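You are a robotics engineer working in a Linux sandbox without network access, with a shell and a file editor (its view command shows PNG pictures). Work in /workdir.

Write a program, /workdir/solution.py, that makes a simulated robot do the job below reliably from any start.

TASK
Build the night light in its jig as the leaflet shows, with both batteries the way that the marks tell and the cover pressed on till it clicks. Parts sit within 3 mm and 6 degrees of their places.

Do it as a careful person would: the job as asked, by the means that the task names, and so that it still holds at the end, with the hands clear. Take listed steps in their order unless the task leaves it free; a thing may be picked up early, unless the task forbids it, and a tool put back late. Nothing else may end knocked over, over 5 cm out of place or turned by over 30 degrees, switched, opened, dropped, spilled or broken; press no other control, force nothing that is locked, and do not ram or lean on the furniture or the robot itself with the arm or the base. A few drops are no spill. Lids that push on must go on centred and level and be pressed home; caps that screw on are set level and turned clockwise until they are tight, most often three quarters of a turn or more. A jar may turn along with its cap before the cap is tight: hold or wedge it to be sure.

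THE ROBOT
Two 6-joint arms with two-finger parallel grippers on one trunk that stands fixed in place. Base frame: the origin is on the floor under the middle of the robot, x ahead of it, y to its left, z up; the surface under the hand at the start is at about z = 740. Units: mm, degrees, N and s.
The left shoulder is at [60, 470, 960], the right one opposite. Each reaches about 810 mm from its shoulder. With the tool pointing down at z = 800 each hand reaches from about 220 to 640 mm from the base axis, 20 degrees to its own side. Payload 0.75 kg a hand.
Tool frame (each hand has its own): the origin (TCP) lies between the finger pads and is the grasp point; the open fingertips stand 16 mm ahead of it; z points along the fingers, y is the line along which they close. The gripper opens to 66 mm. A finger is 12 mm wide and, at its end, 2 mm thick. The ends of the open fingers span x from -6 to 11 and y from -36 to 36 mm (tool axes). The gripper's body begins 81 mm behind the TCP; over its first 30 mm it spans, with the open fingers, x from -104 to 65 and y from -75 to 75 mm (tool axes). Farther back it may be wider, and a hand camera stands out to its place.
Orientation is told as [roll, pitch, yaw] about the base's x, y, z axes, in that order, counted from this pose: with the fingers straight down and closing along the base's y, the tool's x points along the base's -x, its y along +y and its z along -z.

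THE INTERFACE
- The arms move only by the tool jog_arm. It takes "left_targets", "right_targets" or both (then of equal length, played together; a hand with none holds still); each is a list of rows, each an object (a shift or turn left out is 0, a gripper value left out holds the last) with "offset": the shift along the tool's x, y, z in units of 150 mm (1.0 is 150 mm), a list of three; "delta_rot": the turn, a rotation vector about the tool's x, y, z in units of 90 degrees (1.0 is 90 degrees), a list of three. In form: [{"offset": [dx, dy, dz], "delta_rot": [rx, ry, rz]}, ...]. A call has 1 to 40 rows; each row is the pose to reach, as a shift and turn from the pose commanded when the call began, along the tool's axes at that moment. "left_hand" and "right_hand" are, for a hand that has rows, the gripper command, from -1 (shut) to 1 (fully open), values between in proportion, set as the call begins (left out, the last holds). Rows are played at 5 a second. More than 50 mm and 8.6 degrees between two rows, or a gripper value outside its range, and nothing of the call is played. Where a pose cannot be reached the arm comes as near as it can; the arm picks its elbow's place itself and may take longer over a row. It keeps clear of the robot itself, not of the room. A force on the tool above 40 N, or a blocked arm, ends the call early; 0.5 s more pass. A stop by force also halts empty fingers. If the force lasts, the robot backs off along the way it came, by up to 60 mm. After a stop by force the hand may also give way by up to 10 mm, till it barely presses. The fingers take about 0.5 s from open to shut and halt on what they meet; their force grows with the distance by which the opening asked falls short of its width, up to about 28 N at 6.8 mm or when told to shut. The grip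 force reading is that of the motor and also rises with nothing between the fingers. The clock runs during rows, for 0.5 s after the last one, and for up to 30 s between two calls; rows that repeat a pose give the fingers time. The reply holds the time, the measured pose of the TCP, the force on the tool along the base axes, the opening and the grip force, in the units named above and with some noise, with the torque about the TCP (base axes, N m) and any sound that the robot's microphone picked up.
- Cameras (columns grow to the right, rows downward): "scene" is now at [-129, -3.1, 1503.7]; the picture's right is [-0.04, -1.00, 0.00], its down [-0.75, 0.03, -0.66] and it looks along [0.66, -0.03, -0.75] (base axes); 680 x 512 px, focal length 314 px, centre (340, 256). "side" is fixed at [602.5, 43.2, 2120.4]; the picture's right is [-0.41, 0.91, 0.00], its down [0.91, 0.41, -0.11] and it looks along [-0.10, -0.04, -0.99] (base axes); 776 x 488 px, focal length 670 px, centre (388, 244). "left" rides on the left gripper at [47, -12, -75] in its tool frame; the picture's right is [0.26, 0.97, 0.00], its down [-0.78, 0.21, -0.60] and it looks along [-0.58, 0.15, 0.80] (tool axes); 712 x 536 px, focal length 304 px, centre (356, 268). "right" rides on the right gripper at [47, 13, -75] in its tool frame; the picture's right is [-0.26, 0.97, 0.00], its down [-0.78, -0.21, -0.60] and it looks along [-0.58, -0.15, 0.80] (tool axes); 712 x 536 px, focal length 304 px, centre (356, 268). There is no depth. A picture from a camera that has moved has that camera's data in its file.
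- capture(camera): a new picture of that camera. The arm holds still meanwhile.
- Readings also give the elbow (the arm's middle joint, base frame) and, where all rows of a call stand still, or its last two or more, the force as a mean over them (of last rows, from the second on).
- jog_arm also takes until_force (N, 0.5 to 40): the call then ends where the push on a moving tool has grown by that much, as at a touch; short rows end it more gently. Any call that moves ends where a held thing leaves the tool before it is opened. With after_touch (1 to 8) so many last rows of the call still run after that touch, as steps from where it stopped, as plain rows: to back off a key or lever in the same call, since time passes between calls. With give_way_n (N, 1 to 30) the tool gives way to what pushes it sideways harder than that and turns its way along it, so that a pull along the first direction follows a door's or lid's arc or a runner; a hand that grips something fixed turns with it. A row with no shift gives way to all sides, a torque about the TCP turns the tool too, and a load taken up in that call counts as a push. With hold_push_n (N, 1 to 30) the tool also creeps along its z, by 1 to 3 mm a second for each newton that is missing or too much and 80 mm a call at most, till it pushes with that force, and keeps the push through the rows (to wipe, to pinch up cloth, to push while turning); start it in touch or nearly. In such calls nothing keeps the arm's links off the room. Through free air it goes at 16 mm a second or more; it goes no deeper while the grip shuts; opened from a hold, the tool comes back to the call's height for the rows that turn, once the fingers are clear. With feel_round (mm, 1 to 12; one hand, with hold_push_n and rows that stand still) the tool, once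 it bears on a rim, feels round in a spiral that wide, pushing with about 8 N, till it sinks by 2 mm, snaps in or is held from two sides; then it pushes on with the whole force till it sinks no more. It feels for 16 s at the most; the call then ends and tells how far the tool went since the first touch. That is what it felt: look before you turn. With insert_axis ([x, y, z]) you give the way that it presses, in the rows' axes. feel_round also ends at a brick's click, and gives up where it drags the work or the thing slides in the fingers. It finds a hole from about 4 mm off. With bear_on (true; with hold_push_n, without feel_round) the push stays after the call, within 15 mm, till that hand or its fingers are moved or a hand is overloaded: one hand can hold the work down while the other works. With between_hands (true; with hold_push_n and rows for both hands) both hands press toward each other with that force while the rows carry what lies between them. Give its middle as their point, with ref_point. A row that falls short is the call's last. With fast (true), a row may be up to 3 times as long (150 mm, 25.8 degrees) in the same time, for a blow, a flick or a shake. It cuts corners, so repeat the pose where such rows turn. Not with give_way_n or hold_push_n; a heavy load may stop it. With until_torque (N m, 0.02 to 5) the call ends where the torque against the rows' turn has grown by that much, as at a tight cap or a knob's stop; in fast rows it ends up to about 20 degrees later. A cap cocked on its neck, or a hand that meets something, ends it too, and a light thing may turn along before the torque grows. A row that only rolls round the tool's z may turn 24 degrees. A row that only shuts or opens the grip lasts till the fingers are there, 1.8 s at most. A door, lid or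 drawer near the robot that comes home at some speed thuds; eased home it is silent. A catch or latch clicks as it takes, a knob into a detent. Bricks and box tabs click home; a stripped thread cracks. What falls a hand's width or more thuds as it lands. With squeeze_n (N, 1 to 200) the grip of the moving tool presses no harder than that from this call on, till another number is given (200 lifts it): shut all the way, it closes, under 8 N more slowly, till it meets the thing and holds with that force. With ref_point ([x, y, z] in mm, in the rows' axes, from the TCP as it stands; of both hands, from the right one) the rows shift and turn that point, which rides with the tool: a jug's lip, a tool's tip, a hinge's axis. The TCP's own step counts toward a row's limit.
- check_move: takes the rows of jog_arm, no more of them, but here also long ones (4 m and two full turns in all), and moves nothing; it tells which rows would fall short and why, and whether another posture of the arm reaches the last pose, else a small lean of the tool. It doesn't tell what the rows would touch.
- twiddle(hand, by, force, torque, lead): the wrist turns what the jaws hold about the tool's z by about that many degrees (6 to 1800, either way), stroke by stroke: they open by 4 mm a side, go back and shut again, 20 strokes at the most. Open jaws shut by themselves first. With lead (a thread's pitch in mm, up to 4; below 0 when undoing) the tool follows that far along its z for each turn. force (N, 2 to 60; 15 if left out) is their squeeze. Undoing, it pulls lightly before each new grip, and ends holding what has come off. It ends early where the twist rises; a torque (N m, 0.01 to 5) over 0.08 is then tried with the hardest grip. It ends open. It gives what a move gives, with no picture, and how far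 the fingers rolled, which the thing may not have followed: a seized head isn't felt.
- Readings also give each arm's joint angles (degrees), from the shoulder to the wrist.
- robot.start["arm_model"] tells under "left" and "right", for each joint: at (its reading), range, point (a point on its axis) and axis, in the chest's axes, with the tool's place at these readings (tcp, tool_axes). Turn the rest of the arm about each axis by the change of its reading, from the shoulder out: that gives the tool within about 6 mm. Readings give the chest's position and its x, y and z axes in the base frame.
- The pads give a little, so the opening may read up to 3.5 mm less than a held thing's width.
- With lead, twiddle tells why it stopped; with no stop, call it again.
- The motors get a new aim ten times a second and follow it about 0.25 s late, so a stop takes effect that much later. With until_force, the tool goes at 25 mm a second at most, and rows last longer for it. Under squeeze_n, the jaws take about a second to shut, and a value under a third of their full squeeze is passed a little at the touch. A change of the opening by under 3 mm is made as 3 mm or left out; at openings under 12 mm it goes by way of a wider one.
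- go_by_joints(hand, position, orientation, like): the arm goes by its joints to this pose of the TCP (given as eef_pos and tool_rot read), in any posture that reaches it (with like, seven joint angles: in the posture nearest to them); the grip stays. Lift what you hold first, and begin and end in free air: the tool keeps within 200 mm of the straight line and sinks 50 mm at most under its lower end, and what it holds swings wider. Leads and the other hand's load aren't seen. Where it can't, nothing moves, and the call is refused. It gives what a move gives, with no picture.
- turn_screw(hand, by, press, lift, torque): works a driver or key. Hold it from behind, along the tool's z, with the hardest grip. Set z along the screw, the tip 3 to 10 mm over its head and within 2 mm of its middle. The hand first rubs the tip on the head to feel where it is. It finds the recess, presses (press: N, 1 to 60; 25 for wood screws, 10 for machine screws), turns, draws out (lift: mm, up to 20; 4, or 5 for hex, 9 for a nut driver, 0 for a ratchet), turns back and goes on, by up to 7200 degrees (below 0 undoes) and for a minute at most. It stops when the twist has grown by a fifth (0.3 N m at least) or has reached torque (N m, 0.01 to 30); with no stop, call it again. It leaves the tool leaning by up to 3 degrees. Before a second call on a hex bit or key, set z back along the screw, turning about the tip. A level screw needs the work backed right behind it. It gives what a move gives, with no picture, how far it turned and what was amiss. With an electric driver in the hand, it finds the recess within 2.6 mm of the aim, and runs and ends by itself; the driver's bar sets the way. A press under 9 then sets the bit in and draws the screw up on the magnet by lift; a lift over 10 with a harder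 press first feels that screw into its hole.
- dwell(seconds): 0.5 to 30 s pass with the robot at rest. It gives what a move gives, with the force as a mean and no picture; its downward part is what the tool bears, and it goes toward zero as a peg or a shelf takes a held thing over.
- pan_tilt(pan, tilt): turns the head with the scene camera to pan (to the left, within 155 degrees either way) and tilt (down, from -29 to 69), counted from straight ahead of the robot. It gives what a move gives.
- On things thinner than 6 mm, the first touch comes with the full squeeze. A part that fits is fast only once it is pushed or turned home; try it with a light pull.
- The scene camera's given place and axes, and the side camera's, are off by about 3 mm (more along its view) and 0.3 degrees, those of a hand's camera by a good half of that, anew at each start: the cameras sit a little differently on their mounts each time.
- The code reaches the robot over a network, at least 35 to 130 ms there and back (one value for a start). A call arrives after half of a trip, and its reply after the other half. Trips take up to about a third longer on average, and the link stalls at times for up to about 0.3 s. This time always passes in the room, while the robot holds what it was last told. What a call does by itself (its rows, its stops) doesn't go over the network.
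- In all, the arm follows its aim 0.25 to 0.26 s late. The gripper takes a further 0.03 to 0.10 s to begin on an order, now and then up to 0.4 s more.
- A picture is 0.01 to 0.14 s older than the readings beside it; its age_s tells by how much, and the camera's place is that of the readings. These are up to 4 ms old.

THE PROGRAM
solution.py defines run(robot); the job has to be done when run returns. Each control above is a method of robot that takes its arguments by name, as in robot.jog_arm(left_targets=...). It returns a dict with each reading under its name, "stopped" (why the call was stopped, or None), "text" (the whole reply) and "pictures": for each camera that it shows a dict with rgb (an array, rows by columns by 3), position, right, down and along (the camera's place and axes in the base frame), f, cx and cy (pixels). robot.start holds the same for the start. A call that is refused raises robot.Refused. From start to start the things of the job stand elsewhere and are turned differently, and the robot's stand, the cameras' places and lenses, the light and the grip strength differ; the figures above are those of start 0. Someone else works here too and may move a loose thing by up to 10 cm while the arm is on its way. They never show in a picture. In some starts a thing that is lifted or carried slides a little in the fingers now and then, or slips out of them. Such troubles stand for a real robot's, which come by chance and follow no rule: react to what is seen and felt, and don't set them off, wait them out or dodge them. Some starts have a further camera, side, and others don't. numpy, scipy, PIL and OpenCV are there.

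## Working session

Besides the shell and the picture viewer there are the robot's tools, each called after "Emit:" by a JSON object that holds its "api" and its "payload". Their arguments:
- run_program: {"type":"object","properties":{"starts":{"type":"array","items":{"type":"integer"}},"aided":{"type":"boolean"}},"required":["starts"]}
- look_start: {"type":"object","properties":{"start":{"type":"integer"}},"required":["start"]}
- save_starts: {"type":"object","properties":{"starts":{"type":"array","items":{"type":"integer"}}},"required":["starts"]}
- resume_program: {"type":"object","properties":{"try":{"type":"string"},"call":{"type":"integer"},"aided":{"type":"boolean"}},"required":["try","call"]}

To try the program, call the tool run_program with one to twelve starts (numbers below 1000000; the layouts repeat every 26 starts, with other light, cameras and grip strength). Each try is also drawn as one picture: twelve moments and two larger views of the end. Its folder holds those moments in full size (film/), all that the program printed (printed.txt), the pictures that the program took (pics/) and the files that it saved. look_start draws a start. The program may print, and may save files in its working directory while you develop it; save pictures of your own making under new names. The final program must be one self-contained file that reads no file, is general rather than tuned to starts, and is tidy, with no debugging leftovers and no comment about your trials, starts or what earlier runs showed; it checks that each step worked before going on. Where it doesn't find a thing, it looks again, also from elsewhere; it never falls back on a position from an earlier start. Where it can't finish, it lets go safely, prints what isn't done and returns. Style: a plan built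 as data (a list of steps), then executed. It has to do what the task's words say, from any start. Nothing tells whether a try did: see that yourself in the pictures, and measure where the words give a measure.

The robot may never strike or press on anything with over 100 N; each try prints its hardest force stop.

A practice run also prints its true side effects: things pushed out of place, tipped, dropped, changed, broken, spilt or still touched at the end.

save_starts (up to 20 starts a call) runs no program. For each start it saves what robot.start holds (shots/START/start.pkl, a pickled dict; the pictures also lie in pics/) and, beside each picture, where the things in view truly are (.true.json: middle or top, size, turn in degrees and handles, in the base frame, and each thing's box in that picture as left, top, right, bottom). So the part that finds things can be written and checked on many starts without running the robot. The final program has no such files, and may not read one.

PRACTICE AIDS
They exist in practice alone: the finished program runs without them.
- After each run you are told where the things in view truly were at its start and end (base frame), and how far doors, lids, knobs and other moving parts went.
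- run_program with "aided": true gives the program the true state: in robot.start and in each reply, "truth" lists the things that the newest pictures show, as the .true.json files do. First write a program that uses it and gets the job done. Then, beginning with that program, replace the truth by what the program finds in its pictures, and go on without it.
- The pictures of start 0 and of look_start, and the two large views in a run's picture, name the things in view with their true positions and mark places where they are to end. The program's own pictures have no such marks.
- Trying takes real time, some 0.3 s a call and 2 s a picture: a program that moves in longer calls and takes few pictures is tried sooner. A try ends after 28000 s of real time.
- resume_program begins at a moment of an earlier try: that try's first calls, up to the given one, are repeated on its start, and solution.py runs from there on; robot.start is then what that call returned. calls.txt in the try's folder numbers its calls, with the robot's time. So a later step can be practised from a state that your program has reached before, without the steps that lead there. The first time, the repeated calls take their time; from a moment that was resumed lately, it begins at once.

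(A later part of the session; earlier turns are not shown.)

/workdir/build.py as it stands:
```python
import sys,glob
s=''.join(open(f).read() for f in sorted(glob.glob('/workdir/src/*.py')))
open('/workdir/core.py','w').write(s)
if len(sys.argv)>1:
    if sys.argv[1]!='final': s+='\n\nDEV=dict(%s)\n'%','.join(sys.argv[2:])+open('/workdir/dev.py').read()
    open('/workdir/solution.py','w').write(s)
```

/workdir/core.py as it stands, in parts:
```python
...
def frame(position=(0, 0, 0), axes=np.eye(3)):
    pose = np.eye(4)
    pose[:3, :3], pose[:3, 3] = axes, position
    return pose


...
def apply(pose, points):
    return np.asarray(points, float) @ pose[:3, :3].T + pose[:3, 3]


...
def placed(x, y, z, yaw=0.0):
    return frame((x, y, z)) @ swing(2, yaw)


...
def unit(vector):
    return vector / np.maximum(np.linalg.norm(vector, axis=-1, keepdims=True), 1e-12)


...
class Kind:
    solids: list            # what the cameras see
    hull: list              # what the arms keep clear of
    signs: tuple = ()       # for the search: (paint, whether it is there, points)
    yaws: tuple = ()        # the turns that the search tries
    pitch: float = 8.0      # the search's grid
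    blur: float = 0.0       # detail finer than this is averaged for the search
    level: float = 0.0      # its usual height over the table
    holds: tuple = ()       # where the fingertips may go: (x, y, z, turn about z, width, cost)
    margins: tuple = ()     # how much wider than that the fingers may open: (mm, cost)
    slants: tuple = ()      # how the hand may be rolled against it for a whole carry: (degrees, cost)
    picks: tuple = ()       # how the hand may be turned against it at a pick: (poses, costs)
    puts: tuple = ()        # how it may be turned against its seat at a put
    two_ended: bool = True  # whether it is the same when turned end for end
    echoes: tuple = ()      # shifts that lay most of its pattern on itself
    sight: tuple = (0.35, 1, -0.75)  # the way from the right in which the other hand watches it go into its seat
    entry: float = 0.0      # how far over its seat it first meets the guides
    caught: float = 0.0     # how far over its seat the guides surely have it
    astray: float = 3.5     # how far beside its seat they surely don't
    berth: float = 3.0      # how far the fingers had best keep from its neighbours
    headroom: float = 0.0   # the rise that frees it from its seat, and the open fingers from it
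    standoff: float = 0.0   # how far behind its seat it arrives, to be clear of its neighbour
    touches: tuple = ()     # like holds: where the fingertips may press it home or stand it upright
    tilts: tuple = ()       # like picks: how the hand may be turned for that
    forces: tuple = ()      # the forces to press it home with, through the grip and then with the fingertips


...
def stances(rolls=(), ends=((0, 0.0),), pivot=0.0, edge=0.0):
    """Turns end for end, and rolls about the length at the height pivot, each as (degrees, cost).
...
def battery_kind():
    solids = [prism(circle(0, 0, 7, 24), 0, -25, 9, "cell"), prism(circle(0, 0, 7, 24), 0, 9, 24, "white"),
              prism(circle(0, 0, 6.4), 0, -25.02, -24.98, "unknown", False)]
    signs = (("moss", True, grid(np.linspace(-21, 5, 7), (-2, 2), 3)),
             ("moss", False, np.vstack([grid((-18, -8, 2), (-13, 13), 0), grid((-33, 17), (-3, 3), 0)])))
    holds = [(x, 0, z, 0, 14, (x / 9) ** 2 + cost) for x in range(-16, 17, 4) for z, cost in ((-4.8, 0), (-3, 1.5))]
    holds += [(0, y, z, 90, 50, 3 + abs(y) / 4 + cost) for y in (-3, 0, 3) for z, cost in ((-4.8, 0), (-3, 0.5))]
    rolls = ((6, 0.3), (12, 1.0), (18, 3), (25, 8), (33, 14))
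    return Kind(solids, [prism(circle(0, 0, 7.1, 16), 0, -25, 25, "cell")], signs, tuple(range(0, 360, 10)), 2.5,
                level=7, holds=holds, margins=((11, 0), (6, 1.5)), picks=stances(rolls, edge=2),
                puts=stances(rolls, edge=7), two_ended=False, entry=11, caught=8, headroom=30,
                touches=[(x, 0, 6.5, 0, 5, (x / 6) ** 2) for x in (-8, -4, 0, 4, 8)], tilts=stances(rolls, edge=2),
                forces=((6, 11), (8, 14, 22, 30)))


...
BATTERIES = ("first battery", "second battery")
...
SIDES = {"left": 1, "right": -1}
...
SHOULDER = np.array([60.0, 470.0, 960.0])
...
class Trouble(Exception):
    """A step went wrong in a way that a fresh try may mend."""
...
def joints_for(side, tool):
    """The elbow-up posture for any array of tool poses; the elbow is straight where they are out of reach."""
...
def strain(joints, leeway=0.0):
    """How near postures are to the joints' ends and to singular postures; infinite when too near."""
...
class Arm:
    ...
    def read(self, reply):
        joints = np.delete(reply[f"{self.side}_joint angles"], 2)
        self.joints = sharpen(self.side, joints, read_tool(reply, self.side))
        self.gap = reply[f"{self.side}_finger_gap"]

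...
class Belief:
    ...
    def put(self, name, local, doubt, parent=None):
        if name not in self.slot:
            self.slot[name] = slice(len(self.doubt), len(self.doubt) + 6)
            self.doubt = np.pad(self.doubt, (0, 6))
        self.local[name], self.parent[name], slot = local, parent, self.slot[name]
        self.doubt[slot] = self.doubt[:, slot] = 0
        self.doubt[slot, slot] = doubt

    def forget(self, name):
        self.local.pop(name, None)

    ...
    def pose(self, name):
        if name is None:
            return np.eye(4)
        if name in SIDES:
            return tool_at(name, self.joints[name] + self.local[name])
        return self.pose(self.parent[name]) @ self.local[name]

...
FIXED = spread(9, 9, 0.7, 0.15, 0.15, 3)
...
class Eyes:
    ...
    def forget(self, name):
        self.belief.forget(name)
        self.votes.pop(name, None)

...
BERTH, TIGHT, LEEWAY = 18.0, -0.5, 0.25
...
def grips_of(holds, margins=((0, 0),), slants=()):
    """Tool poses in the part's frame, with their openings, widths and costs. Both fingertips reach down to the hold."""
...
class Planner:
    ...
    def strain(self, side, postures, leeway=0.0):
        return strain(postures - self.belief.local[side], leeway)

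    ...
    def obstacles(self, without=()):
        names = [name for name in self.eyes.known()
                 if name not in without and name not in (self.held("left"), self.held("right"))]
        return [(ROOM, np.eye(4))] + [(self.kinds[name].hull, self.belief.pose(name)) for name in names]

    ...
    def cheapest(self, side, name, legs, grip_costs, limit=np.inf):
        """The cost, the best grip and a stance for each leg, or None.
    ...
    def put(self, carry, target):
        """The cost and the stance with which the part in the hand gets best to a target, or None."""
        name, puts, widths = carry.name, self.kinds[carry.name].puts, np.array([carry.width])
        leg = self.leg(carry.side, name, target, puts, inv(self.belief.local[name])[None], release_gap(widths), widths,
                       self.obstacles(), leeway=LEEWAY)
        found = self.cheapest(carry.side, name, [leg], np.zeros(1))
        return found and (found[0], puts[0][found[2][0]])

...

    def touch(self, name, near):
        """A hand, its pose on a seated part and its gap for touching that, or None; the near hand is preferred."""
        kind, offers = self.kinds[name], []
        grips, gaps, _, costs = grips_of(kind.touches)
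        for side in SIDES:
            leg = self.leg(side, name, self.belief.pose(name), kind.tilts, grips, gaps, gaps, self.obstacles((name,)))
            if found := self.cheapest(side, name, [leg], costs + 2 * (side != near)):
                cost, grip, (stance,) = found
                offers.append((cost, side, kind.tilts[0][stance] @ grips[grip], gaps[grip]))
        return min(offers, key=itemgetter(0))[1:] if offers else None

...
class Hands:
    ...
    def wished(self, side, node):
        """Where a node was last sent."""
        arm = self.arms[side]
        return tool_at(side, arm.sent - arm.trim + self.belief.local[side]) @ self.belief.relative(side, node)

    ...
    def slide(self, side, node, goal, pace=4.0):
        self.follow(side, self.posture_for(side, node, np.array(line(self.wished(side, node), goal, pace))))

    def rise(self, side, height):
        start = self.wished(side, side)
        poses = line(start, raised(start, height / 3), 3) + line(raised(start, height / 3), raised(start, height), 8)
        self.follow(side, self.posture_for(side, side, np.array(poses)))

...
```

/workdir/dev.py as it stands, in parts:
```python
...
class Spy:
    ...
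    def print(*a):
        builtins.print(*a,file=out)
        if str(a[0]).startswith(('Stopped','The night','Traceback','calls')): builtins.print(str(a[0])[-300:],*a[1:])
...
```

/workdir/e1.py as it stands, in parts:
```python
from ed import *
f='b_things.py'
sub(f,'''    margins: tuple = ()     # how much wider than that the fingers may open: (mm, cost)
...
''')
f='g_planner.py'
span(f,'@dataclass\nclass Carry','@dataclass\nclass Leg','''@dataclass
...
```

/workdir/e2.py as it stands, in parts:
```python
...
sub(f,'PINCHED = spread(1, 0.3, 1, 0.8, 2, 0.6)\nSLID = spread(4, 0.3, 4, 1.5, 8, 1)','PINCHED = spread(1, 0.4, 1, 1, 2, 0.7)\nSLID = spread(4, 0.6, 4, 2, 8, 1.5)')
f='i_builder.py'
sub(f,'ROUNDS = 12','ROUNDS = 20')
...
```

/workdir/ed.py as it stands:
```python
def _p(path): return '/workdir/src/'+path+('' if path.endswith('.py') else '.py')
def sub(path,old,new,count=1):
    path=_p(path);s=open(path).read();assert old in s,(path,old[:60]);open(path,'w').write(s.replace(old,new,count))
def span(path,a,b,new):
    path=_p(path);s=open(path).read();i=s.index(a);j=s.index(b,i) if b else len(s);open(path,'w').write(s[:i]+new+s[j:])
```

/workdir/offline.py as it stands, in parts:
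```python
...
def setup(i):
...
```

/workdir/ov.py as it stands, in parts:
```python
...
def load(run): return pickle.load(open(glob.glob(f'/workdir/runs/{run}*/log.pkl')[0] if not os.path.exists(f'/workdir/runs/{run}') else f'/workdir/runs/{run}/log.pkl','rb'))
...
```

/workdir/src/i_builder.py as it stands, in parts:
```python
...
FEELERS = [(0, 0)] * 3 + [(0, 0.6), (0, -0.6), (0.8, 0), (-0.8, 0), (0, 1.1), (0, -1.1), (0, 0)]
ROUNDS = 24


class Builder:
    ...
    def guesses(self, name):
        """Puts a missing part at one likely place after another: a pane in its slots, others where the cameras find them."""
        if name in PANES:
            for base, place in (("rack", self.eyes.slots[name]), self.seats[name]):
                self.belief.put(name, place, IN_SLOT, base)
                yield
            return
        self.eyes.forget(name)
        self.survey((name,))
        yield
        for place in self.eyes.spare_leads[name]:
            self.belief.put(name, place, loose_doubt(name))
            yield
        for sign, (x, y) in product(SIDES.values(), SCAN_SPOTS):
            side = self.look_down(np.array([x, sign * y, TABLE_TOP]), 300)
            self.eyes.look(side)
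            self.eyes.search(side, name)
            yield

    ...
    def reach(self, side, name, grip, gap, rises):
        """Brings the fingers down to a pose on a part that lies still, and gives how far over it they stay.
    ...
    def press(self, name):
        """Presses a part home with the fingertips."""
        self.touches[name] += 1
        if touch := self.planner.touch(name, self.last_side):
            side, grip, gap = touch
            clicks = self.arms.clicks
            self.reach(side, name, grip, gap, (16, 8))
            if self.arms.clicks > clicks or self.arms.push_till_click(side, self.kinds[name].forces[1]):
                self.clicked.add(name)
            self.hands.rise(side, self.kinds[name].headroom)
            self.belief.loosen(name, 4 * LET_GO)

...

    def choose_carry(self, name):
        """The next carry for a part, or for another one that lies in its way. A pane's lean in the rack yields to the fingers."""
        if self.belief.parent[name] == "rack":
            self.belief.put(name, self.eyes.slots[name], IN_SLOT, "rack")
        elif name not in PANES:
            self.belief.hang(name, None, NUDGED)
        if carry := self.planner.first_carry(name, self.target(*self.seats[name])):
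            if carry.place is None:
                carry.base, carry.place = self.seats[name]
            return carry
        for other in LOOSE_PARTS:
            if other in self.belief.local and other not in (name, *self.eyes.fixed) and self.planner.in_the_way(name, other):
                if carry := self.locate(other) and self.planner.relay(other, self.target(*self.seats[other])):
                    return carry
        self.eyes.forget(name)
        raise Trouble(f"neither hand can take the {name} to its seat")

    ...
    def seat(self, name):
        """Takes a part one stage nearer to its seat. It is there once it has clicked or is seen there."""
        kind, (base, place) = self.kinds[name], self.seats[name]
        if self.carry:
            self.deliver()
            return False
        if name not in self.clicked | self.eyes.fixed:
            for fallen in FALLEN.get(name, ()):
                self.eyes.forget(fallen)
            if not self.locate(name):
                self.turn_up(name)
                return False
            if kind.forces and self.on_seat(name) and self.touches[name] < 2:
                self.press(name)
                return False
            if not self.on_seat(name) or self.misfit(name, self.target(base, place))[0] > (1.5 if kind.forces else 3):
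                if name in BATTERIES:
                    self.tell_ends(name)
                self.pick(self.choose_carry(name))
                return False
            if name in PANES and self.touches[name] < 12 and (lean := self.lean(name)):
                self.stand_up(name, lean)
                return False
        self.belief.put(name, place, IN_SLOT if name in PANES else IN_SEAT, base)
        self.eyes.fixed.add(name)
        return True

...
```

View /workdir/runs/053_start159/film.png

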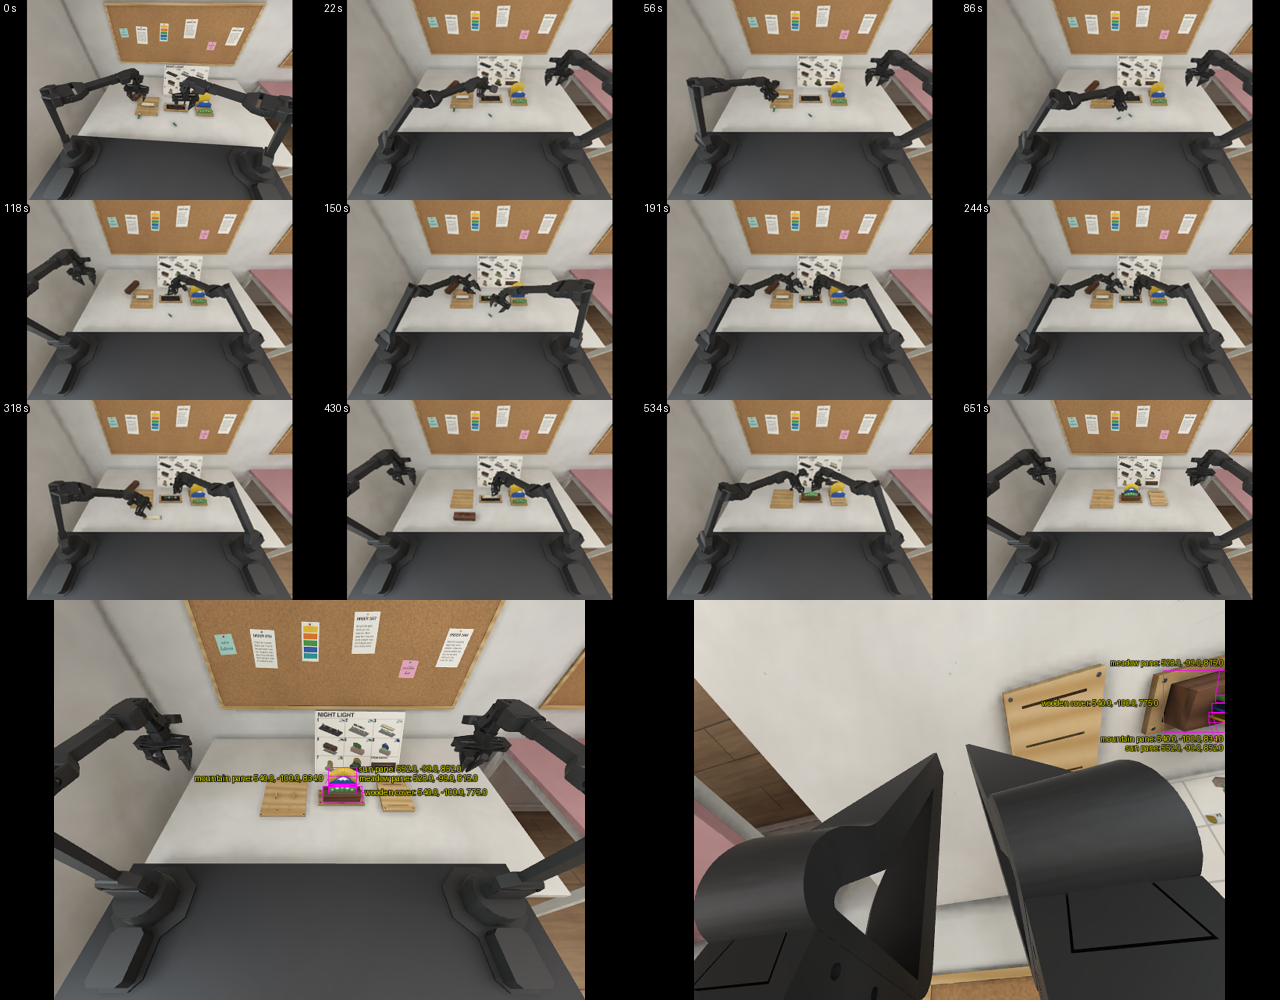

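```bash
cd /workdir && grep -v '~' runs/051_start153/dev.txt | sed -n 1,60p | cut -c1-220; cat src/d_arms.py | sed -n 1,227p
```

```text
== 0 make_way #0
== 1 take_stock #4
 survey 0 (#6) jig 545 -1 -91; tray 558 261 -90; rack 556 -251 -90; leafle 732 -120 -73; cover 330 61 172; light  553 262 -90; first  612 253 90; second 713 258 -17
== 2 study_jig left #6
 look 1 (#8) left
 look 2 (#10) left
 look 3 (#12) left
 look 4 (#14) left
== 3 study_jig right #15
 look 5 (#17) right
 look 6 (#19) right
 look 7 (#21) right
 look 8 (#23) right
    ?8 jig True 0.16 of 354 s3.5 / 1.00 of 359 s2.5 moved [-0.   3.8  9.1  0.7 -0.8 -1.5] vs truth [ 7.4 -1.   0.2] -0.2
== 4 seat first battery #24
 - locate #24
 look 9 (#26) left
    ?whiter -0.44 look 9
    ?9 light bar False 0.16 of 126 s1.9 / 0.58 of 135 s0.4 moved [0. 0. 0. 0. 0. 0.] vs truth [ 2.9  2.1 -1.5] -0.4
   search 9 light bar False 
   plan first battery left w14/25 cost 2.3 along -2 z -2 lean -30 cam down roll 0 REST [340. 180.] 30 (4 s)
 - pick #26
 look 10 (#29) left
    ?10 first battery False 0.00 of 55 s0.2 / 0.00 of 53 s0.5 moved [0. 0. 0. 0. 0. 0.] vs truth [89.3 15.  -8. ] 66.2
   TROUBLE #30 the first battery is not where it was
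 - locate #30
 look 11 (#33) left
    ?11 first battery False 0.00 of 40 s0.1 / 0.00 of 39 s0.6 moved [0. 0. 0. 0. 0. 0.] vs truth [89.3 15.  -8. ] 66.4
   search 11 first battery True [788.2 316.5 745.5]
 look 12 (#34) left
   TROUBLE #34 neither hand can take the first battery to its seat
 - locate #34
 survey 13 (#37) first  784 329 100
 look 14 (#39) left
    ?whiter -0.38 look 14
   TROUBLE #39 neither hand can take the first battery to its seat
 - locate #39
 survey 15 (#42) first  784 330 101
 look 16 (#44) left
    ?whiter -0.43 look 16
   TROUBLE #44 neither hand can take the first battery to its seat
 - locate #44
 survey 17 (#47) first  784 329 100
 look 18 (#49) left
    ?whiter -0.43 look 18
   TROUBLE #49 neither hand can take the first battery to its seat
 - locate #49
 survey 19 (#52) first  784 329 100
 look 20 (#54) left
    ?whiter -0.43 look 20
   TROUBLE #54 neither hand can take the first battery to its seat
 - locate #54
 survey 21 (#57) first  784 330 101
 look 22 (#59) left
    ?whiter -0.40 look 22
   TROUBLE #59 neither hand can take the first battery to its seat
 - locate #59
 survey 23 (#62) first  784 330 101
 look 24 (#64) left
    ?whiter -0.39 look 24


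# ---------------------------------------------------------------- the arms

SIDES = {"left": 1, "right": -1}
OTHER = {"left": "right", "right": "left"}
SHOULDER = np.array([60.0, 470.0, 960.0])
UPPER_ARM, FOREARM, HAND = np.array([60.0, 0.0, 300.0]), 300.0, 199.7
UPPER_LENGTH, BEND = np.linalg.norm(UPPER_ARM), np.degrees(np.arctan2(UPPER_ARM[0], UPPER_ARM[2]))
JOINT_AXES = (2, 1, 1, 2, 1, 2)
LINKS = [frame(shift) for shift in (0 * Z, UPPER_ARM, FOREARM * Z, 0 * Z, 0 * Z, HAND * Z)]
LOWEST = np.array([-120, -100, BEND + 8, -150, 10, -174])
HIGHEST = np.array([120, 69.8, 170, 150, 125, 174])
FRICTION = np.array([0.22, 0.72, 0.28, 0.16, 0.12, 0.2])
EASING = np.array([0.5, 1, 1, 0.5, 1, 0.5])
TOOL_DOWN = np.diag([-1.0, 1.0, -1.0])
PARKED = np.array([0.0, 0.0, 95.0, 0.0, 85.0, 0.0])


class Trouble(Exception):
    """A step went wrong in a way that a fresh try may mend."""


def joint_signs(side):
    return np.array([-SIDES[side], 1, 1, -SIDES[side], 1, -SIDES[side]])


def links(side, joints):
    """The frame of each joint and, last, of the tool."""
    pose, frames = frame(SHOULDER * [1, SIDES[side], 1]), []
    for axis, angle, link in zip(JOINT_AXES, np.moveaxis(joints * joint_signs(side), -1, 0), LINKS):
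        frames.append(pose @ swing(axis, angle))
        pose = frames[-1] @ link
    return frames + [pose]


def tool_at(side, joints):
    return links(side, joints)[-1]


def joint_slopes(side, joints, pose):
    """The twist of a frame that rides on the tool, for one degree of each joint."""
    back = inv(pose)
    return np.array([adjoint(back @ link)[:, 3 + axis] for link, axis in zip(links(side, joints), JOINT_AXES)]).T \
        * joint_signs(side)


def wrist_of(tool):
    return tool[..., :3, 3] - HAND * tool[..., :3, 2]


def joints_for(side, tool):
    """The elbow-up posture for any array of tool poses; the elbow is straight where they are out of reach."""
    x, y, z = np.moveaxis(wrist_of(tool) - SHOULDER * [1, SIDES[side], 1], -1, 0)
    cosine = (x * x + y * y + z * z - UPPER_LENGTH ** 2 - FOREARM ** 2) / (2 * UPPER_LENGTH * FOREARM)
    elbow = np.arccos(np.clip(cosine, -1, 1))
    pitch = np.arctan2(np.hypot(x, y), z) - np.arctan2(FOREARM * np.sin(elbow), UPPER_LENGTH + FOREARM * np.cos(elbow))
    azimuth, pitch, elbow = np.degrees([np.arctan2(y, x), pitch, elbow])
    rest = np.swapaxes(swing(2, azimuth) @ swing(1, pitch + elbow), -1, -2) @ tool
    wrist = np.degrees([np.arctan2(rest[..., 1, 2], rest[..., 0, 2]), np.arccos(np.clip(rest[..., 2, 2], -1, 1)),
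                        np.arctan2(rest[..., 2, 1], -rest[..., 2, 0])])
    return np.stack([azimuth, pitch - BEND, elbow + BEND, *wrist], -1) * joint_signs(side)


def strain(joints, leeway=0.0):
    """How near postures are to the joints' ends and to singular postures; infinite when too near."""
    turn_, shoulder, elbow, roll, wrist, twist = np.moveaxis(joints, -1, 0)
    nearness = np.stack([(np.abs(turn_) - 90) / 25, (shoulder - 60) / 8.5, (BEND + 36 - elbow) / 20, (elbow - 140) / 25,
                         (np.abs(roll) - 80) / 45, (40 - wrist) / 22, (wrist - 100) / 20, (np.abs(twist) - 150) / 18])
    squares = np.maximum(nearness, 0) ** 2
    return np.where(nearness.max(0) > 1 + leeway, np.inf, 3 * squares.sum(0) + 20 * squares[1] ** 3)


def sag(side, joints):
    """How far the arm's weight draws each joint beyond its command."""
    elbow, tool = (np.linalg.norm(link[:2, 3] - SHOULDER[:2] * [1, SIDES[side]]) for link in links(side, joints)[2::4])
    return np.array([0, 1.65 * tool / 665, 0.45 * (tool - elbow) / 370, 0, 0, 0])


def read_tool(reply, side):
    axes = Rotation.from_euler("xyz", reply[f"{side}_tool_rot"], degrees=True).as_matrix() @ TOOL_DOWN
    return frame(reply[f"{side}_eef_pos"], axes)


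def sharpen(side, joints, tool):
    """Joint readings refined by the finer reading of the tool's pose."""
    weights = np.array([10, 10, 10, 25, 25, 25])
    rough = tool_at(side, joints)
    slopes = weights[:, None] * joint_slopes(side, joints, rough)
    return joints + np.linalg.solve(slopes.T @ slopes + 1000 * np.eye(6), slopes.T @ (weights * to_twist(inv(rough) @ tool)))


def between(side, start, end, pace):
    """Postures from start (left out) to end, so close that the tool goes at most pace mm or pace / 4 degrees."""
    tools = tool_at(side, np.linspace(start, end, 9))
    way = np.max([apart(a, b) for a, b in zip(tools, tools[1:])], 0) * [8, 32]
    return np.linspace(start, end, int(max(*way, 4 * np.abs(end - start).max()) / pace) + 2)[1:]


FINGER_SECTIONS = ((16, -2, 8, 0.25, 1.95), (-30, -17.7, 17.5, 4.4, 21.2), (-42, -21, 28, 6, 32), (-80, -21, 28, 8, 32))
GRIPPER_BLOCKS = ((0, 0, 66, 150, -112, -81), (0, 0, 66, 80, -170, -112), (-72, 0, 80, 48, -140, -95),
                  (52, 0, 28, 50, -100, -68))


@lru_cache(maxsize=64)
def finger_solids(gap):
    rings = np.array([[(x, y + gap / 2, z) for x, y in ((x1, y0), (x1, y1), (x0, y1), (x0, y0))]
                      for z, x0, x1, y0, y1 in FINGER_SECTIONS])
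    return [Solid(rings[k] * [1, side, 1], rings[k + 1] * [1, side, 1], "finger", k == 0)
            for side in (-1, 1) for k in range(3)]


GRIPPER_BODY = [box(*block, "finger", False) for block in GRIPPER_BLOCKS]


def skin(solids, spacing):
    """Points along the edges of solids."""
    ends = np.vstack([solid.edges for solid in solids])
    points = np.vstack([np.linspace(a, b, int(np.linalg.norm(b - a) / spacing) + 2) for a, b in ends])
    return np.unique(np.round(points, 1), axis=0)


def gripper_points():
    """Points on the shut gripper, their shifts for 1 mm of opening, and the berth that each needs."""
    fingers = finger_solids(0)
    moving = np.vstack([skin(fingers[::3], 4), skin(fingers[1::3] + fingers[2::3], 14)])
    points = np.vstack([moving, skin(GRIPPER_BODY, 14), grid(range(-20, 21, 20), range(-60, 61, 15), -81)])
    shifts = np.sign(points) * Y / 2 * (np.arange(len(points)) < len(moving))[:, None]
    return points, shifts, np.interp(points[:, 2], (-80, -30, 16), (5, 2, 0))


class Arm:
    """One arm: its readings, and commands that make up for the sag and the friction of its joints.

    aim is the tool pose that the robot was last told, and sent the posture that this should lead to. trim is
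    what has to be added to a wished posture hereabouts. drag tells for each joint which way it went last.
    """

    def __init__(self, side):
        self.side, self.aim, self.sent, self.joints, self.gap = side, None, None, None, None
        self.drag, self.trim = np.zeros(6), np.zeros(6)

    def read(self, reply):
        joints = np.delete(reply[f"{self.side}_joint angles"], 2)
        self.joints = sharpen(self.side, joints, read_tool(reply, self.side))
        self.gap = reply[f"{self.side}_finger_gap"]

    def commands(self, postures, calm=0):
        """The joint commands that lead through these postures; in the last calm ones, friction holds the arm sideways."""
        commands = []
        for index, posture in enumerate(postures + self.trim):
            self.drag = np.clip(self.drag + (posture - self.sent) / (0.03 + 0.06 * FRICTION), -1, 1)
            self.drag *= EASING if index >= len(postures) - calm else 1
            self.sent = posture
            commands.append(np.clip(posture - sag(self.side, posture) + FRICTION * self.drag, LOWEST, HIGHEST))
        return commands


class Arms:
    """The robot's calls. clicks counts the clicks that it has heard."""

    def __init__(self, robot):
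        self.robot, self.arms, self.clicks = robot, {side: Arm(side) for side in SIDES}, 0
        for arm in self.arms.values():
            arm.read(robot.start)

    def __getitem__(self, side):
        return self.arms[side]

    def call(self, control, **arguments):
        try:
            reply = getattr(self.robot, control)(**arguments)
        except self.robot.Refused as refusal:
            raise Trouble(f"{control} was refused: {refusal}") from refusal
        self.clicks += any(sound in str(reply.get("heard")) for sound in ("snap", "click"))
        return reply

    def picture(self, camera):
        return self.call("capture", camera=camera)["pictures"][camera]

    def move(self, side, aim, control, **arguments):
        """Makes a call that moves an arm; aim is its commanded pose afterwards, unless the call is cut short."""
        reply = self.call(control, **arguments)
        for arm in self.arms.values():
            arm.read(reply)
        self[side].aim = None if reply["stopped"] or "commanded pose is now" in reply["text"] else aim
        if aim is not None and self[side].aim is None:
            raise Trouble(f"the {side} arm was stopped: {reply['stopped']}")

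    def go(self, side, posture):
        """Goes by the joints, through free air; this also makes the commanded pose known."""
        arm = self[side]
        arm.sent, arm.drag, arm.trim = arm.joints, np.zeros(6), np.zeros(6)
        command = arm.commands(posture[None])[0]
        aim = tool_at(side, command)
        angles = Rotation.from_matrix(aim[:3, :3] @ TOOL_DOWN).as_euler("xyz", degrees=True)
        self.move(side, aim, "go_by_joints", hand=side, position=aim[:3, 3].tolist(), orientation=angles.tolist(),
                  like=np.insert(command, 2, 0).tolist())

    def relax(self, side):
        """Takes the load off an arm where it stands."""
        self.go(side, self[side].joints)

    def jog(self, side, aims, **options):
        twists = [to_twist(inv(self[side].aim) @ aim) for aim in aims]
        rows = [{"offset": (twist[:3] / 150).tolist(), "delta_rot": (twist[3:] / 90).tolist()} for twist in twists]
        self.move(side, aims[-1], "jog_arm", **{f"{side}_targets": rows}, **options)

    def follow(self, side, postures, calm=0):
        commands = [joints_for(side, self[side].aim), *self[side].commands(postures, calm)]
        commands = np.vstack([between(side, a, b, 32) for a, b in zip(commands, commands[1:] + commands[-1:])])
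        for first in range(0, len(commands), 40):
            self.jog(side, tool_at(side, commands[first:first + 40]))

    def grip(self, side, gap):
        self.jog(side, [self[side].aim] * 3, **{f"{side}_hand": float(np.clip(gap / 33 - 1, -1, 1))})

    def push_till_click(self, side, forces):
        """Bears down ever harder, along the way in which the shoulder yields; tells whether something clicked."""
        arm, clicks = self[side], self.clicks
        axis = unit(joint_slopes(side, arm.joints, tool_at(side, arm.joints))[:3, 1])
        rows = [{"offset": [0, 0, 0], "delta_rot": [0, 0, 0]}] * 15
        for force in forces:
            if self.clicks == clicks:
                self.move(side, None, "jog_arm", **{f"{side}_targets": rows}, hold_push_n=force, insert_axis=axis.tolist())
        self.relax(side)
        return self.clicks > clicks
```

```bash
cd /workdir && cat offline.py && cat t_far.py | head -40 && python - <<'P'
import glob,re,json,numpy as np,pickle
rs=[]
for f in sorted(glob.glob('runs/*/log.pkl')):
    if int(f[5:8])<27: continue
    try: L=pickle.load(open(f,'rb'))
    except Exception: continue
    t=next((l['truth'] for l in L['looks'] if l['truth']),None)
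    if not t or L['looks'][0]['n']>20: continue
    for x in t:
        if 'battery' in x['name']:
            c=np.array(x['centre']);r=min(np.hypot(c[0]-60,c[1]-s*470) for s in(1,-1));rs.append((round(r),f[5:-8],c[:2].tolist(),x['yaw']))
rs.sort(reverse=True);print(len(rs));[print(r) for r in rs[:24]]
P
```

```text
import pickle,json,time,os
from core import *
np.set_printoptions(precision=1,suppress=True,linewidth=200)
class Fake:
    def __init__(s,start): s.start=start
def truth(i):
    T={}
    for c in('side','scene'):
        for t in json.load(open(f'/workdir/shots/{i}/pics/000_{c}.true.json'))['things']:
            n=t['name']
            if n=='battery':
                if any(T[k]['centre']==t['centre'] for k in T if k in BATTERIES): continue
                n=BATTERIES[BATTERIES[0] in T]
            T[{'wooden cover':'cover'}.get(n,n)]=t
    return T
def setup(i):
    s=pickle.load(open(f'/workdir/shots/{i}/start.pkl','rb'))
    arms=Arms(Fake(s));b=Belief(arms);k=make_kinds();e=Eyes(arms,b,k);p=Planner(e)
    for side in SIDES: arms[side].joints=PARKED.copy();b.put(side+' camera',frame((47,-12.5*SIDES[side],-75)),MOUNT_ERROR,side+' hand')
    e.update();T=truth(i)
    m=T['mountain pane']['centre'] if 'mountain pane' in T else np.array(T['sun pane']['centre'])-[65,0,0]
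    jx,jy=m[0]-10,m[1]+250
    b.put('jig',placed(jx,jy,740,-90),FIXED);b.put('tray',placed(jx+10,jy+260,740,-90),FIXED);b.put('rack',placed(jx+10,jy-250,740,-90),FIXED)
    for n,sl in zip(PANES,RACK_SLOTS): b.put(n,sl,IN_SLOT,'rack')
    b.put('light bar',placed(jx+10,jy+260,755.5,-90),FIXED)
    for n in BATTERIES+('cover',):
        if n not in T: continue
        t=T[n];P=placed(*t['centre'],t['yaw'])
        if n in BATTERIES: t['tilt']=17*(749<t['centre'][2]<754.5)
        if t['tilt']:
            tr=b.pose('tray');a=[k['tray'].hull[0].clearance(apply(inv(tr),apply(P,[sg*25,0,0]))*[1,1,0]-[0,0,0]) for sg in(-1,1)]
            d=[np.linalg.norm(apply(inv(tr),apply(P,[sg*25,0,0]))[:2]) for sg in(-1,1)]
            P=P@swing(1,t['tilt']*(1 if d[0]<d[1] else -1))
        b.put(n,P@frame((0,0,-21.2*(n=='cover'))),FIXED)
    return s,arms,b,k,e,p,(jx,jy)
def tell(c):
    if c is None: return 'NONE'
    g=c.grip;tip=apply(g,[3,0,16])
    return '%s w%.0f/%.0f cost %.1f along %.0f z %.0f lean %.0f cam %s roll %.0f %s'%(c.side,c.width,c.opening,c.cost,tip[0],tip[2],np.degrees(np.arctan2(g[0,2]+g[1,2],-g[2,2])),'up' if g[2,0]>=0 else 'down',np.degrees(np.arcsin(c.stance[2,1]))+np.degrees(np.arcsin(abs(g[2,1]))),'' if c.place is None else 'REST %s %.0f'%(c.place[:2,3],heading(c.place)))
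from offline import *
import sys
# farthest fingertip radius at a height, for a shoulder limit
for z in (742,748,755):
  for lim in (66,68.5,70):
    best=(0,)
    for th in range(30,80,2):
        for r in np.arange(690,790,1.0):
            tool=frame((60+r,470,z))@swing(1,-th)@frame(axes=TOOL_DOWN)@frame(-16*Z)
            q=joints_for('left',tool)
            if q[1]<=lim and q[2]>BEND+8 and r>best[0]: best=(r,th,np.round(q))
    print(z,lim,best)
s,arms,b,k,e,p,(jx,jy)=setup(1011)
print(jx,jy)
name='first battery'
for n in ('second battery','cover'): b.forget(n)
u=unit(np.array([721.,-156,0]))
for a in range(-90,90,15):
    out=[]
    for r in range(700,760,5):
        P=placed(*(np.array([60,470,747])+r*u),-12+a);b.put(name,P,FIXED)
        c=p.carry(name,P,P)
        if not c: break
        last=(r,tell(c))
    print(a,last)
192
(725, '053_start160', [681.0, 96.0], 64.0)
(725, '048_start134', [681.0, 96.0], 64.0)
(725, '034_start108', [681.0, 96.0], 64.0)
(725, '027_start82', [681.0, 96.0], 64.0)
(696, '051_start146', [736.0, 304.0], 103.0)
(696, '034_start120', [736.0, 304.0], 103.0)
(696, '028_start94', [736.0, 304.0], 103.0)
(687, '051_start154', [656.0, 128.0], -98.0)
(687, '044_start128', [656.0, 128.0], -98.0)
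(687, '029_start102', [656.0, 128.0], -98.0)
(687, '027_start76', [656.0, 128.0], -98.0)
(664, '051_start153', [692.0, 266.0], 154.0)
(664, '044_start127', [692.0, 266.0], 154.0)
(664, '029_start101', [692.0, 266.0], 154.0)
(655, '053_start170', [662.0, 211.0], -12.0)
(655, '044_start144', [662.0, 211.0], -12.0)
(655, '034_start118', [662.0, 211.0], -12.0)
(655, '028_start92', [662.0, 211.0], -12.0)
(655, '027_start66', [662.0, 211.0], -12.0)
(625, '053_start167', [487.0, -14.0], 94.0)
(625, '048_start141', [487.0, -14.0], 94.0)
(625, '028_start89', [487.0, -14.0], 94.0)
(625, '027_start37', [487.0, -14.0], 94.0)
(617, '051_start147', [613.0, -197.0], 142.0)
```

```bash
cd /workdir && cat > t_far4.py <<'P'
from offline import *
s,arms,b,k,e,p,(jx,jy)=setup(1011)
name='first battery'
for n in ('second battery','cover'): b.forget(n)
u=unit(np.array([721.,-156,0]))
kind=k[name]
holds=[(x,0,z,yaw,gap,abs(yaw)/10+c) for x in(-16,16) for z,c in((-4,0),(-1.5,2)) for yaw,gap in((0,30),(25,40),(-25,40),(50,52),(-50,52))]
holds+=[(0,0,z,yaw,66,3+c) for z,c in((-4,0),(-1.5,2)) for yaw in(75,90,105)]
grips,gaps,_,costs=grips_of(holds)
print(len(grips))
for leeway in (0,0.25):
 for a in range(-90,1,15):
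    last=None
    for r in range(720,770,4):
        P=placed(*(np.array([60,470,747])+r*u),-12+a);b.put(name,P,FIXED)
        leg=p.leg('left',name,P,kind.tilts,grips,gaps,gaps,p.obstacles(),leeway=leeway)
        f=p.cheapest('left',name,[leg],costs)
        if not f: break
        g=kind.tilts[0][f[2][0]]@grips[f[1]]
        last=(r,round(f[0]),apply(g,[3,0,16]),gaps[f[1]],np.round(g[:3,1],2),np.round(joints_for('left',P@g)),round(float(strain(joints_for('left',P@g),0.35))))
    print(leeway,a,last)
P
python t_far4.py
```

```text
1300
0 -90 (732, 29, array([0. , 2. , 2.3]), np.int64(66), array([-1.,  0.,  0.]), array([12., 68., 45., -1., 18.,  1.]), 21)
0 -75 (732, 32, array([0.7, 2.4, 2.3]), np.int64(66), array([-1. ,  0.3,  0. ]), array([13., 68., 45., -5., 19.,  4.]), 24)
0 -60 (736, 30, array([-14.5,   1.5,   2.2]), np.int64(52), array([-0.8,  0.6,  0.1]), array([ 11.,  68.,  44.,   6.,  22., -19.]), 19)
0 -45 (740, 26, array([-14.1,   2.3,   2.2]), np.int64(52), array([-0.8,  0.6,  0. ]), array([ 12.,  68.,  47., -13.,  18.,  16.]), 16)
0 -30 (744, 28, array([-13.6,   0.7,   2.5]), np.int64(40), array([-0.4,  0.9,  0.2]), array([ 13.,  68.,  46., -15.,  19.,   4.]), 19)
0 -15 (744, 25, array([-13. ,  -0.2,   2.4]), np.int64(30), array([0. , 1. , 0.1]), array([  9.,  68.,  46.,  27.,  21., -42.]), 20)
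0 0 (748, 30, array([-13. ,   0. ,   2.2]), np.int64(30), array([0., 1., 0.]), array([12., 68., 45., -1., 19.,  1.]), 25)
0.25 -90 (744, 88, array([0.5, 1.3, 2.6]), np.int64(66), array([-1. ,  0.2,  0.1]), array([ 10.,  70.,  45.,  41.,  14., -55.]), 70)
0.25 -75 (744, 72, array([0.6, 1.7, 2.7]), np.int64(66), array([-1. ,  0.2,  0.1]), array([ 14.,  70.,  45., -21.,  13.,  18.]), 62)
0.25 -60 (748, 57, array([-14.3,   1.6,   2.6]), np.int64(52), array([-0.8,  0.6,  0.1]), array([ 10.,  69.,  45.,  16.,  15., -29.]), 46)
0.25 -45 (752, 68, array([-13.6,   0.5,   2.7]), np.int64(40), array([-0.4,  0.9,  0.3]), array([ 10.,  70.,  44.,  23.,  16., -48.]), 53)
0.25 -30 (756, 88, array([-13.3,   1. ,   2.5]), np.int64(40), array([-0.4,  0.9,  0.1]), array([ 11.,  71.,  42.,   3.,  17., -10.]), 80)
0.25 -15 (756, 70, array([-13. ,  -0.9,   2.9]), np.int64(30), array([0. , 0.9, 0.4]), array([ 14.,  70.,  45., -26.,  14.,  -2.]), 50)
0.25 0 (756, 61, array([-12.8,   0.5,   2.9]), np.int64(30), array([ 0. ,  1. , -0.2]), array([ 10.,  69.,  47.,  44.,  13., -35.]), 46)
```

```bash
cd /workdir && rm -rf old/src_053 && cp -r src old/src_053 && python - <<'P'
from ed import sub
sub('b_things','''    tilts: tuple = ()       # like picks: how the hand may be turned for that
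''','''    pinches: tuple = ()     # like holds: where the open fingers may go round it when it lies too far off for a hold
    tilts: tuple = ()       # like picks: how the hand may be turned for a touch or a pinch
''')
sub('b_things','''    rolls = ((6, 0.3), (12, 1.0), (18, 3), (25, 8), (33, 14))
''','''    pinches = [(x, 0, -3, yaw, 30 + 0.44 * abs(yaw), abs(yaw) / 10) for x in (-16, 16) for yaw in range(-50, 51, 25)]
    pinches += [(0, 0, -3, yaw, 66, 3) for yaw in (75, 90, 105)]
    rolls = ((6, 0.3), (12, 1.0), (18, 3), (25, 8), (33, 14))
''')
sub('b_things','''tilts=stances(rolls, edge=2),
                forces=((6, 11), (8, 14, 22, 30)))''','''pinches=pinches,
                tilts=stances(rolls, edge=2), forces=((6, 11), (8, 14, 22, 30)))''')
sub('g_planner','''    def touch(self, name, near):
        """A hand, its pose on a seated part and its gap for touching that, or None; the near hand is preferred."""
        kind, offers = self.kinds[name], []
        grips, gaps, _, costs = grips_of(kind.touches)
        for side in SIDES:
            leg = self.leg(side, name, self.belief.pose(name), kind.tilts, grips, gaps, gaps, self.obstacles((name,)))
''','''    def touch(self, name, near, spots, leeway=0.0):
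        """A hand, its pose on a part and its gap for touching that at one of the spots, or None; the near hand is preferred."""
        kind, others, offers = self.kinds[name], self.obstacles((name,)), []
        grips, gaps, _, costs = grips_of(spots)
        for side in SIDES:
            leg = self.leg(side, name, self.belief.pose(name), kind.tilts, grips, gaps, gaps, others, leeway=leeway)
''')
s=open('src/i_builder.py').read()
s=s.replace('self.planner.touch(name, self.last_side)','self.planner.touch(name, self.last_side, self.kinds[name].touches)')
open('src/i_builder.py','w').write(s)
sub('i_builder','''    def choose_carry(self, name):''','''    def draw_near(self, name):
        """If a part lies too far off for a proper hold, pinches it as best it can and draws it a little nearer."""
        kind, point = self.kinds[name], self.belief.pose(name)[:3, 3]
        way = (SHOULDER * [1, np.sign(point[1]), 1] - point) * [1, 1, 0]
        if np.linalg.norm(way) > FAR_OFF and (pinch := self.planner.touch(name, self.last_side, kind.pinches, LEEWAY)):
            side, grip, gap = pinch
            self.reach(side, name, grip, gap, (21, 21, 6))
            self.hands.grip(side, 0)
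            self.hands.slide(side, side, frame(35 * unit(way) + 4 * Z) @ self.hands.wished(side, side))
            self.hands.grip(side, gap)
            self.hands.rise(side, kind.headroom)

    def choose_carry(self, name):''')
sub('i_builder','''        self.eyes.forget(name)
        raise Trouble(f"neither hand can take the {name} to its seat")''','''        if name in BATTERIES:
            self.draw_near(name)
        self.eyes.forget(name)
        raise Trouble(f"neither hand can take the {name} to its seat")''')
sub('i_builder','ROUNDS = 24\n','FAR_OFF = 700.0\nROUNDS = 24\n')
P
python build.py dev "resume=('051_start153',12)" rounds=10 && grep -n "" runs/051_start153/calls.txt | sed -n 30,37p
```

```text
30:30 67.2 s jog_arm
31:31 70.8 s jog_arm
32:32 72.2 s jog_arm
33:33 72.3 s capture
34:34 73.1 s capture
35:35 79.3 s jog_arm
36:36 80.3 s pan_tilt
37:37 80.4 s capture
```

Emit:
{"api": "resume_program", "payload": {"try": "051_start153", "call": 34, "aided": true}}

```text
start 153: the program ran to its end; ended at 650 s after 333 calls; force stops 0; side effects: none; picture: runs/054_start153/film.png
truly, at the start (base frame, mm): light bar middle [550.0, 260.0, 759.0], turned -90.0 degrees; meadow pane middle [485.0, -250.0, 776.0], turned -90.0 degrees; mountain pane middle [550.0, -250.0, 795.0], turned -90.0 degrees; sun pane middle [615.0, -250.0, 814.0], turned -90.0 degrees; battery middle [692.0, 266.0, 747.0], turned 154.0 degrees; battery middle [608.0, 252.0, 755.0], turned 88.0 degrees; wooden cover middle [326.0, 59.0, 761.0], turned 171.0 degrees
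truly, at the end (base frame, mm): light bar middle [540.0, 1.0, 778.0], turned -90.0 degrees; meadow pane middle [527.0, -1.0, 815.0], turned -90.0 degrees; mountain pane middle [540.0, 1.0, 834.0], turned -90.0 degrees; sun pane middle [552.0, 0.0, 852.0], turned -90.0 degrees; battery middle [540.0, 29.0, 766.0], turned -91.0 degrees; battery middle [540.0, -29.0, 766.0], turned -90.0 degrees; wooden cover middle [540.0, 0.0, 775.0], turned -90.0 degrees
The night light is built.
calls 367 pictures 116 real 948 cpu 32 MB 273
```

```bash
cd /workdir && ./sm.sh 054 && grep -v '~' runs/054_start153/dev.txt | sed -n 1,50p | cut -c1-200; python - <<'P'
import pickle
L=pickle.load(open('runs/054_start153/log.pkl','rb'))
for i,l in enumerate(L['looks'][:10]):
    print(i,l['n'],l['side'],[(x['centre'],x['yaw']) for x in (l['truth'] or []) if 'battery' in x['name']])
P
```

```text
054_start153 [firs] {#51 neither hand can take the first battery to its seat} L14r6. push+ [seco] L0>rest R3. push+ [ligh] L1 <!#162 jog_arm stopped in row 6 (left hand): the held thing left the tool; the commanded pose is now the measur> {#162 the left arm was stopped: stopped in row 6 (left hand): the held thing left t} L4r3 <!#181 jog_arm stopped in row 17 (left hand): the held thing left the tool; the commanded pose is now the measu> {#181 the right arm was stopped: stopped in row 17 (left hand): the held thing left} L4. [cove] L3r4. push+ [mead] R1. [moun] R2. [sun] R2.. [withdraw] | OK 
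resumed at call 34
== 0 seat first battery #34
 - locate #34
 look 0 (#36) left
 look 1 (#39) left
 look 2 (#41) left
    ?2 first battery True 0.67 of 61 s0.6 / 1.00 of 59 s0.5 moved [ 1.2  1.6 -0.5 -0.   0.   0.1] vs truth [ 7.8  1.2 -0.1] -0.2
 look 3 (#43) left
   TROUBLE #51 neither hand can take the first battery to its seat
 - locate #51
 survey 4 (#54) first  765 314 -25
 look 5 (#57) left
    ?5 tray True 0.10 of 49 s0.4 / 0.90 of 49 s0.3 moved [ 0.   3.  -0.   0.  -0.   0.1] 
   plan first battery left w14/25 cost 14.1 along -1 z 1 lean 48 cam down roll 6  (1 s)
 - pick #57
 look 6 (#60) left
 look 7 (#62) left
 look 8 (#64) left
    ?8 first battery True 0.65 of 69 s0.6 / 0.61 of 64 s0.1 moved [-0.1  0.  -0.1  0.   0.   0. ] vs truth [6.3 1.3 0.1] -0.2
   gap 12.2 F 33.0 off plan [ 0.   0.  -0.3  0.   0.2 -0. ]
 - insert #69
   misfit 8 over 30.5 beside 0.9 [ 0.3 -0.8 30.4  0.2  0.1 -0.2] vs truth [ 7.3 -0.   0.5] -0.1
 look 9 (#72) right
 look 10 (#73) left
 look 11 (#75) right
 look 12 (#76) left
 look 13 (#78) right
 look 14 (#79) left
   peck [ 1.3  0.9  5.1  0.  -0.4  0. ]
 look 15 (#83) right
 look 16 (#84) left
   misfit 16 over 4.5 beside 1.3 [ 0.7  1.   4.3  0.2 -0.5  0. ] vs truth [8.2 2.7 0.5] 0.6
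   !#86 jog_arm 11 heard: snap
   pushed (6, 11) True moved [-1.3 -1.2 -3.9]
 - release #87
== 1 seat second battery #89
 - locate #89
 look 17 (#92) left
    ?17 second battery True 0.60 of 62 s1.7 / 0.92 of 68 s0.3 moved [ 0.8 -1.7  0.2  0.  -0.1 -0.2] vs truth [8.5 3.2 0.1] 1.1
   plan second battery left w14/25 cost 0.8 along -1 z -3 lean -18 cam up roll 0 REST [340. -60.] 150 (2 s)
 - pick #92
 look 18 (#95) left
 look 19 (#97) left
 look 20 (#99) left
   gap 12.5 F 32.8 off plan [-0.2 -0.   0.6 -0.   0.1 -0. ]
 - lay_down #103
 look 21 (#106) left
 - release #110
 - locate #112
 look 22 (#115) right
0 36 left [([781.0, 314.0, 747.0], -78.0), ([608.0, 252.0, 755.0], 88.0)]
1 39 left [([781.0, 314.0, 747.0], -78.0), ([608.0, 252.0, 755.0], 88.0)]
2 41 left [([781.0, 314.0, 747.0], -78.0), ([608.0, 252.0, 755.0], 88.0)]
3 43 left [([781.0, 314.0, 747.0], -78.0), ([608.0, 252.0, 755.0], 88.0)]
4 54 scene [([761.0, 314.0, 747.0], -26.0), ([608.0, 252.0, 755.0], 88.0)]
5 57 left [([761.0, 314.0, 747.0], -26.0), ([608.0, 252.0, 755.0], 88.0)]
6 60 left [([761.0, 314.0, 747.0], -26.0), ([608.0, 252.0, 755.0], 88.0)]
7 62 left [([761.0, 314.0, 747.0], -26.0), ([608.0, 252.0, 755.0], 88.0)]
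8 64 left [([761.0, 314.0, 747.0], -26.0), ([608.0, 252.0, 755.0], 88.0)]
9 72 right [([538.0, 29.0, 796.0], -90.0), ([608.0, 252.0, 755.0], 88.0)]
```

```bash
cd /workdir && python build.py dev && echo built
```

```text
built
```

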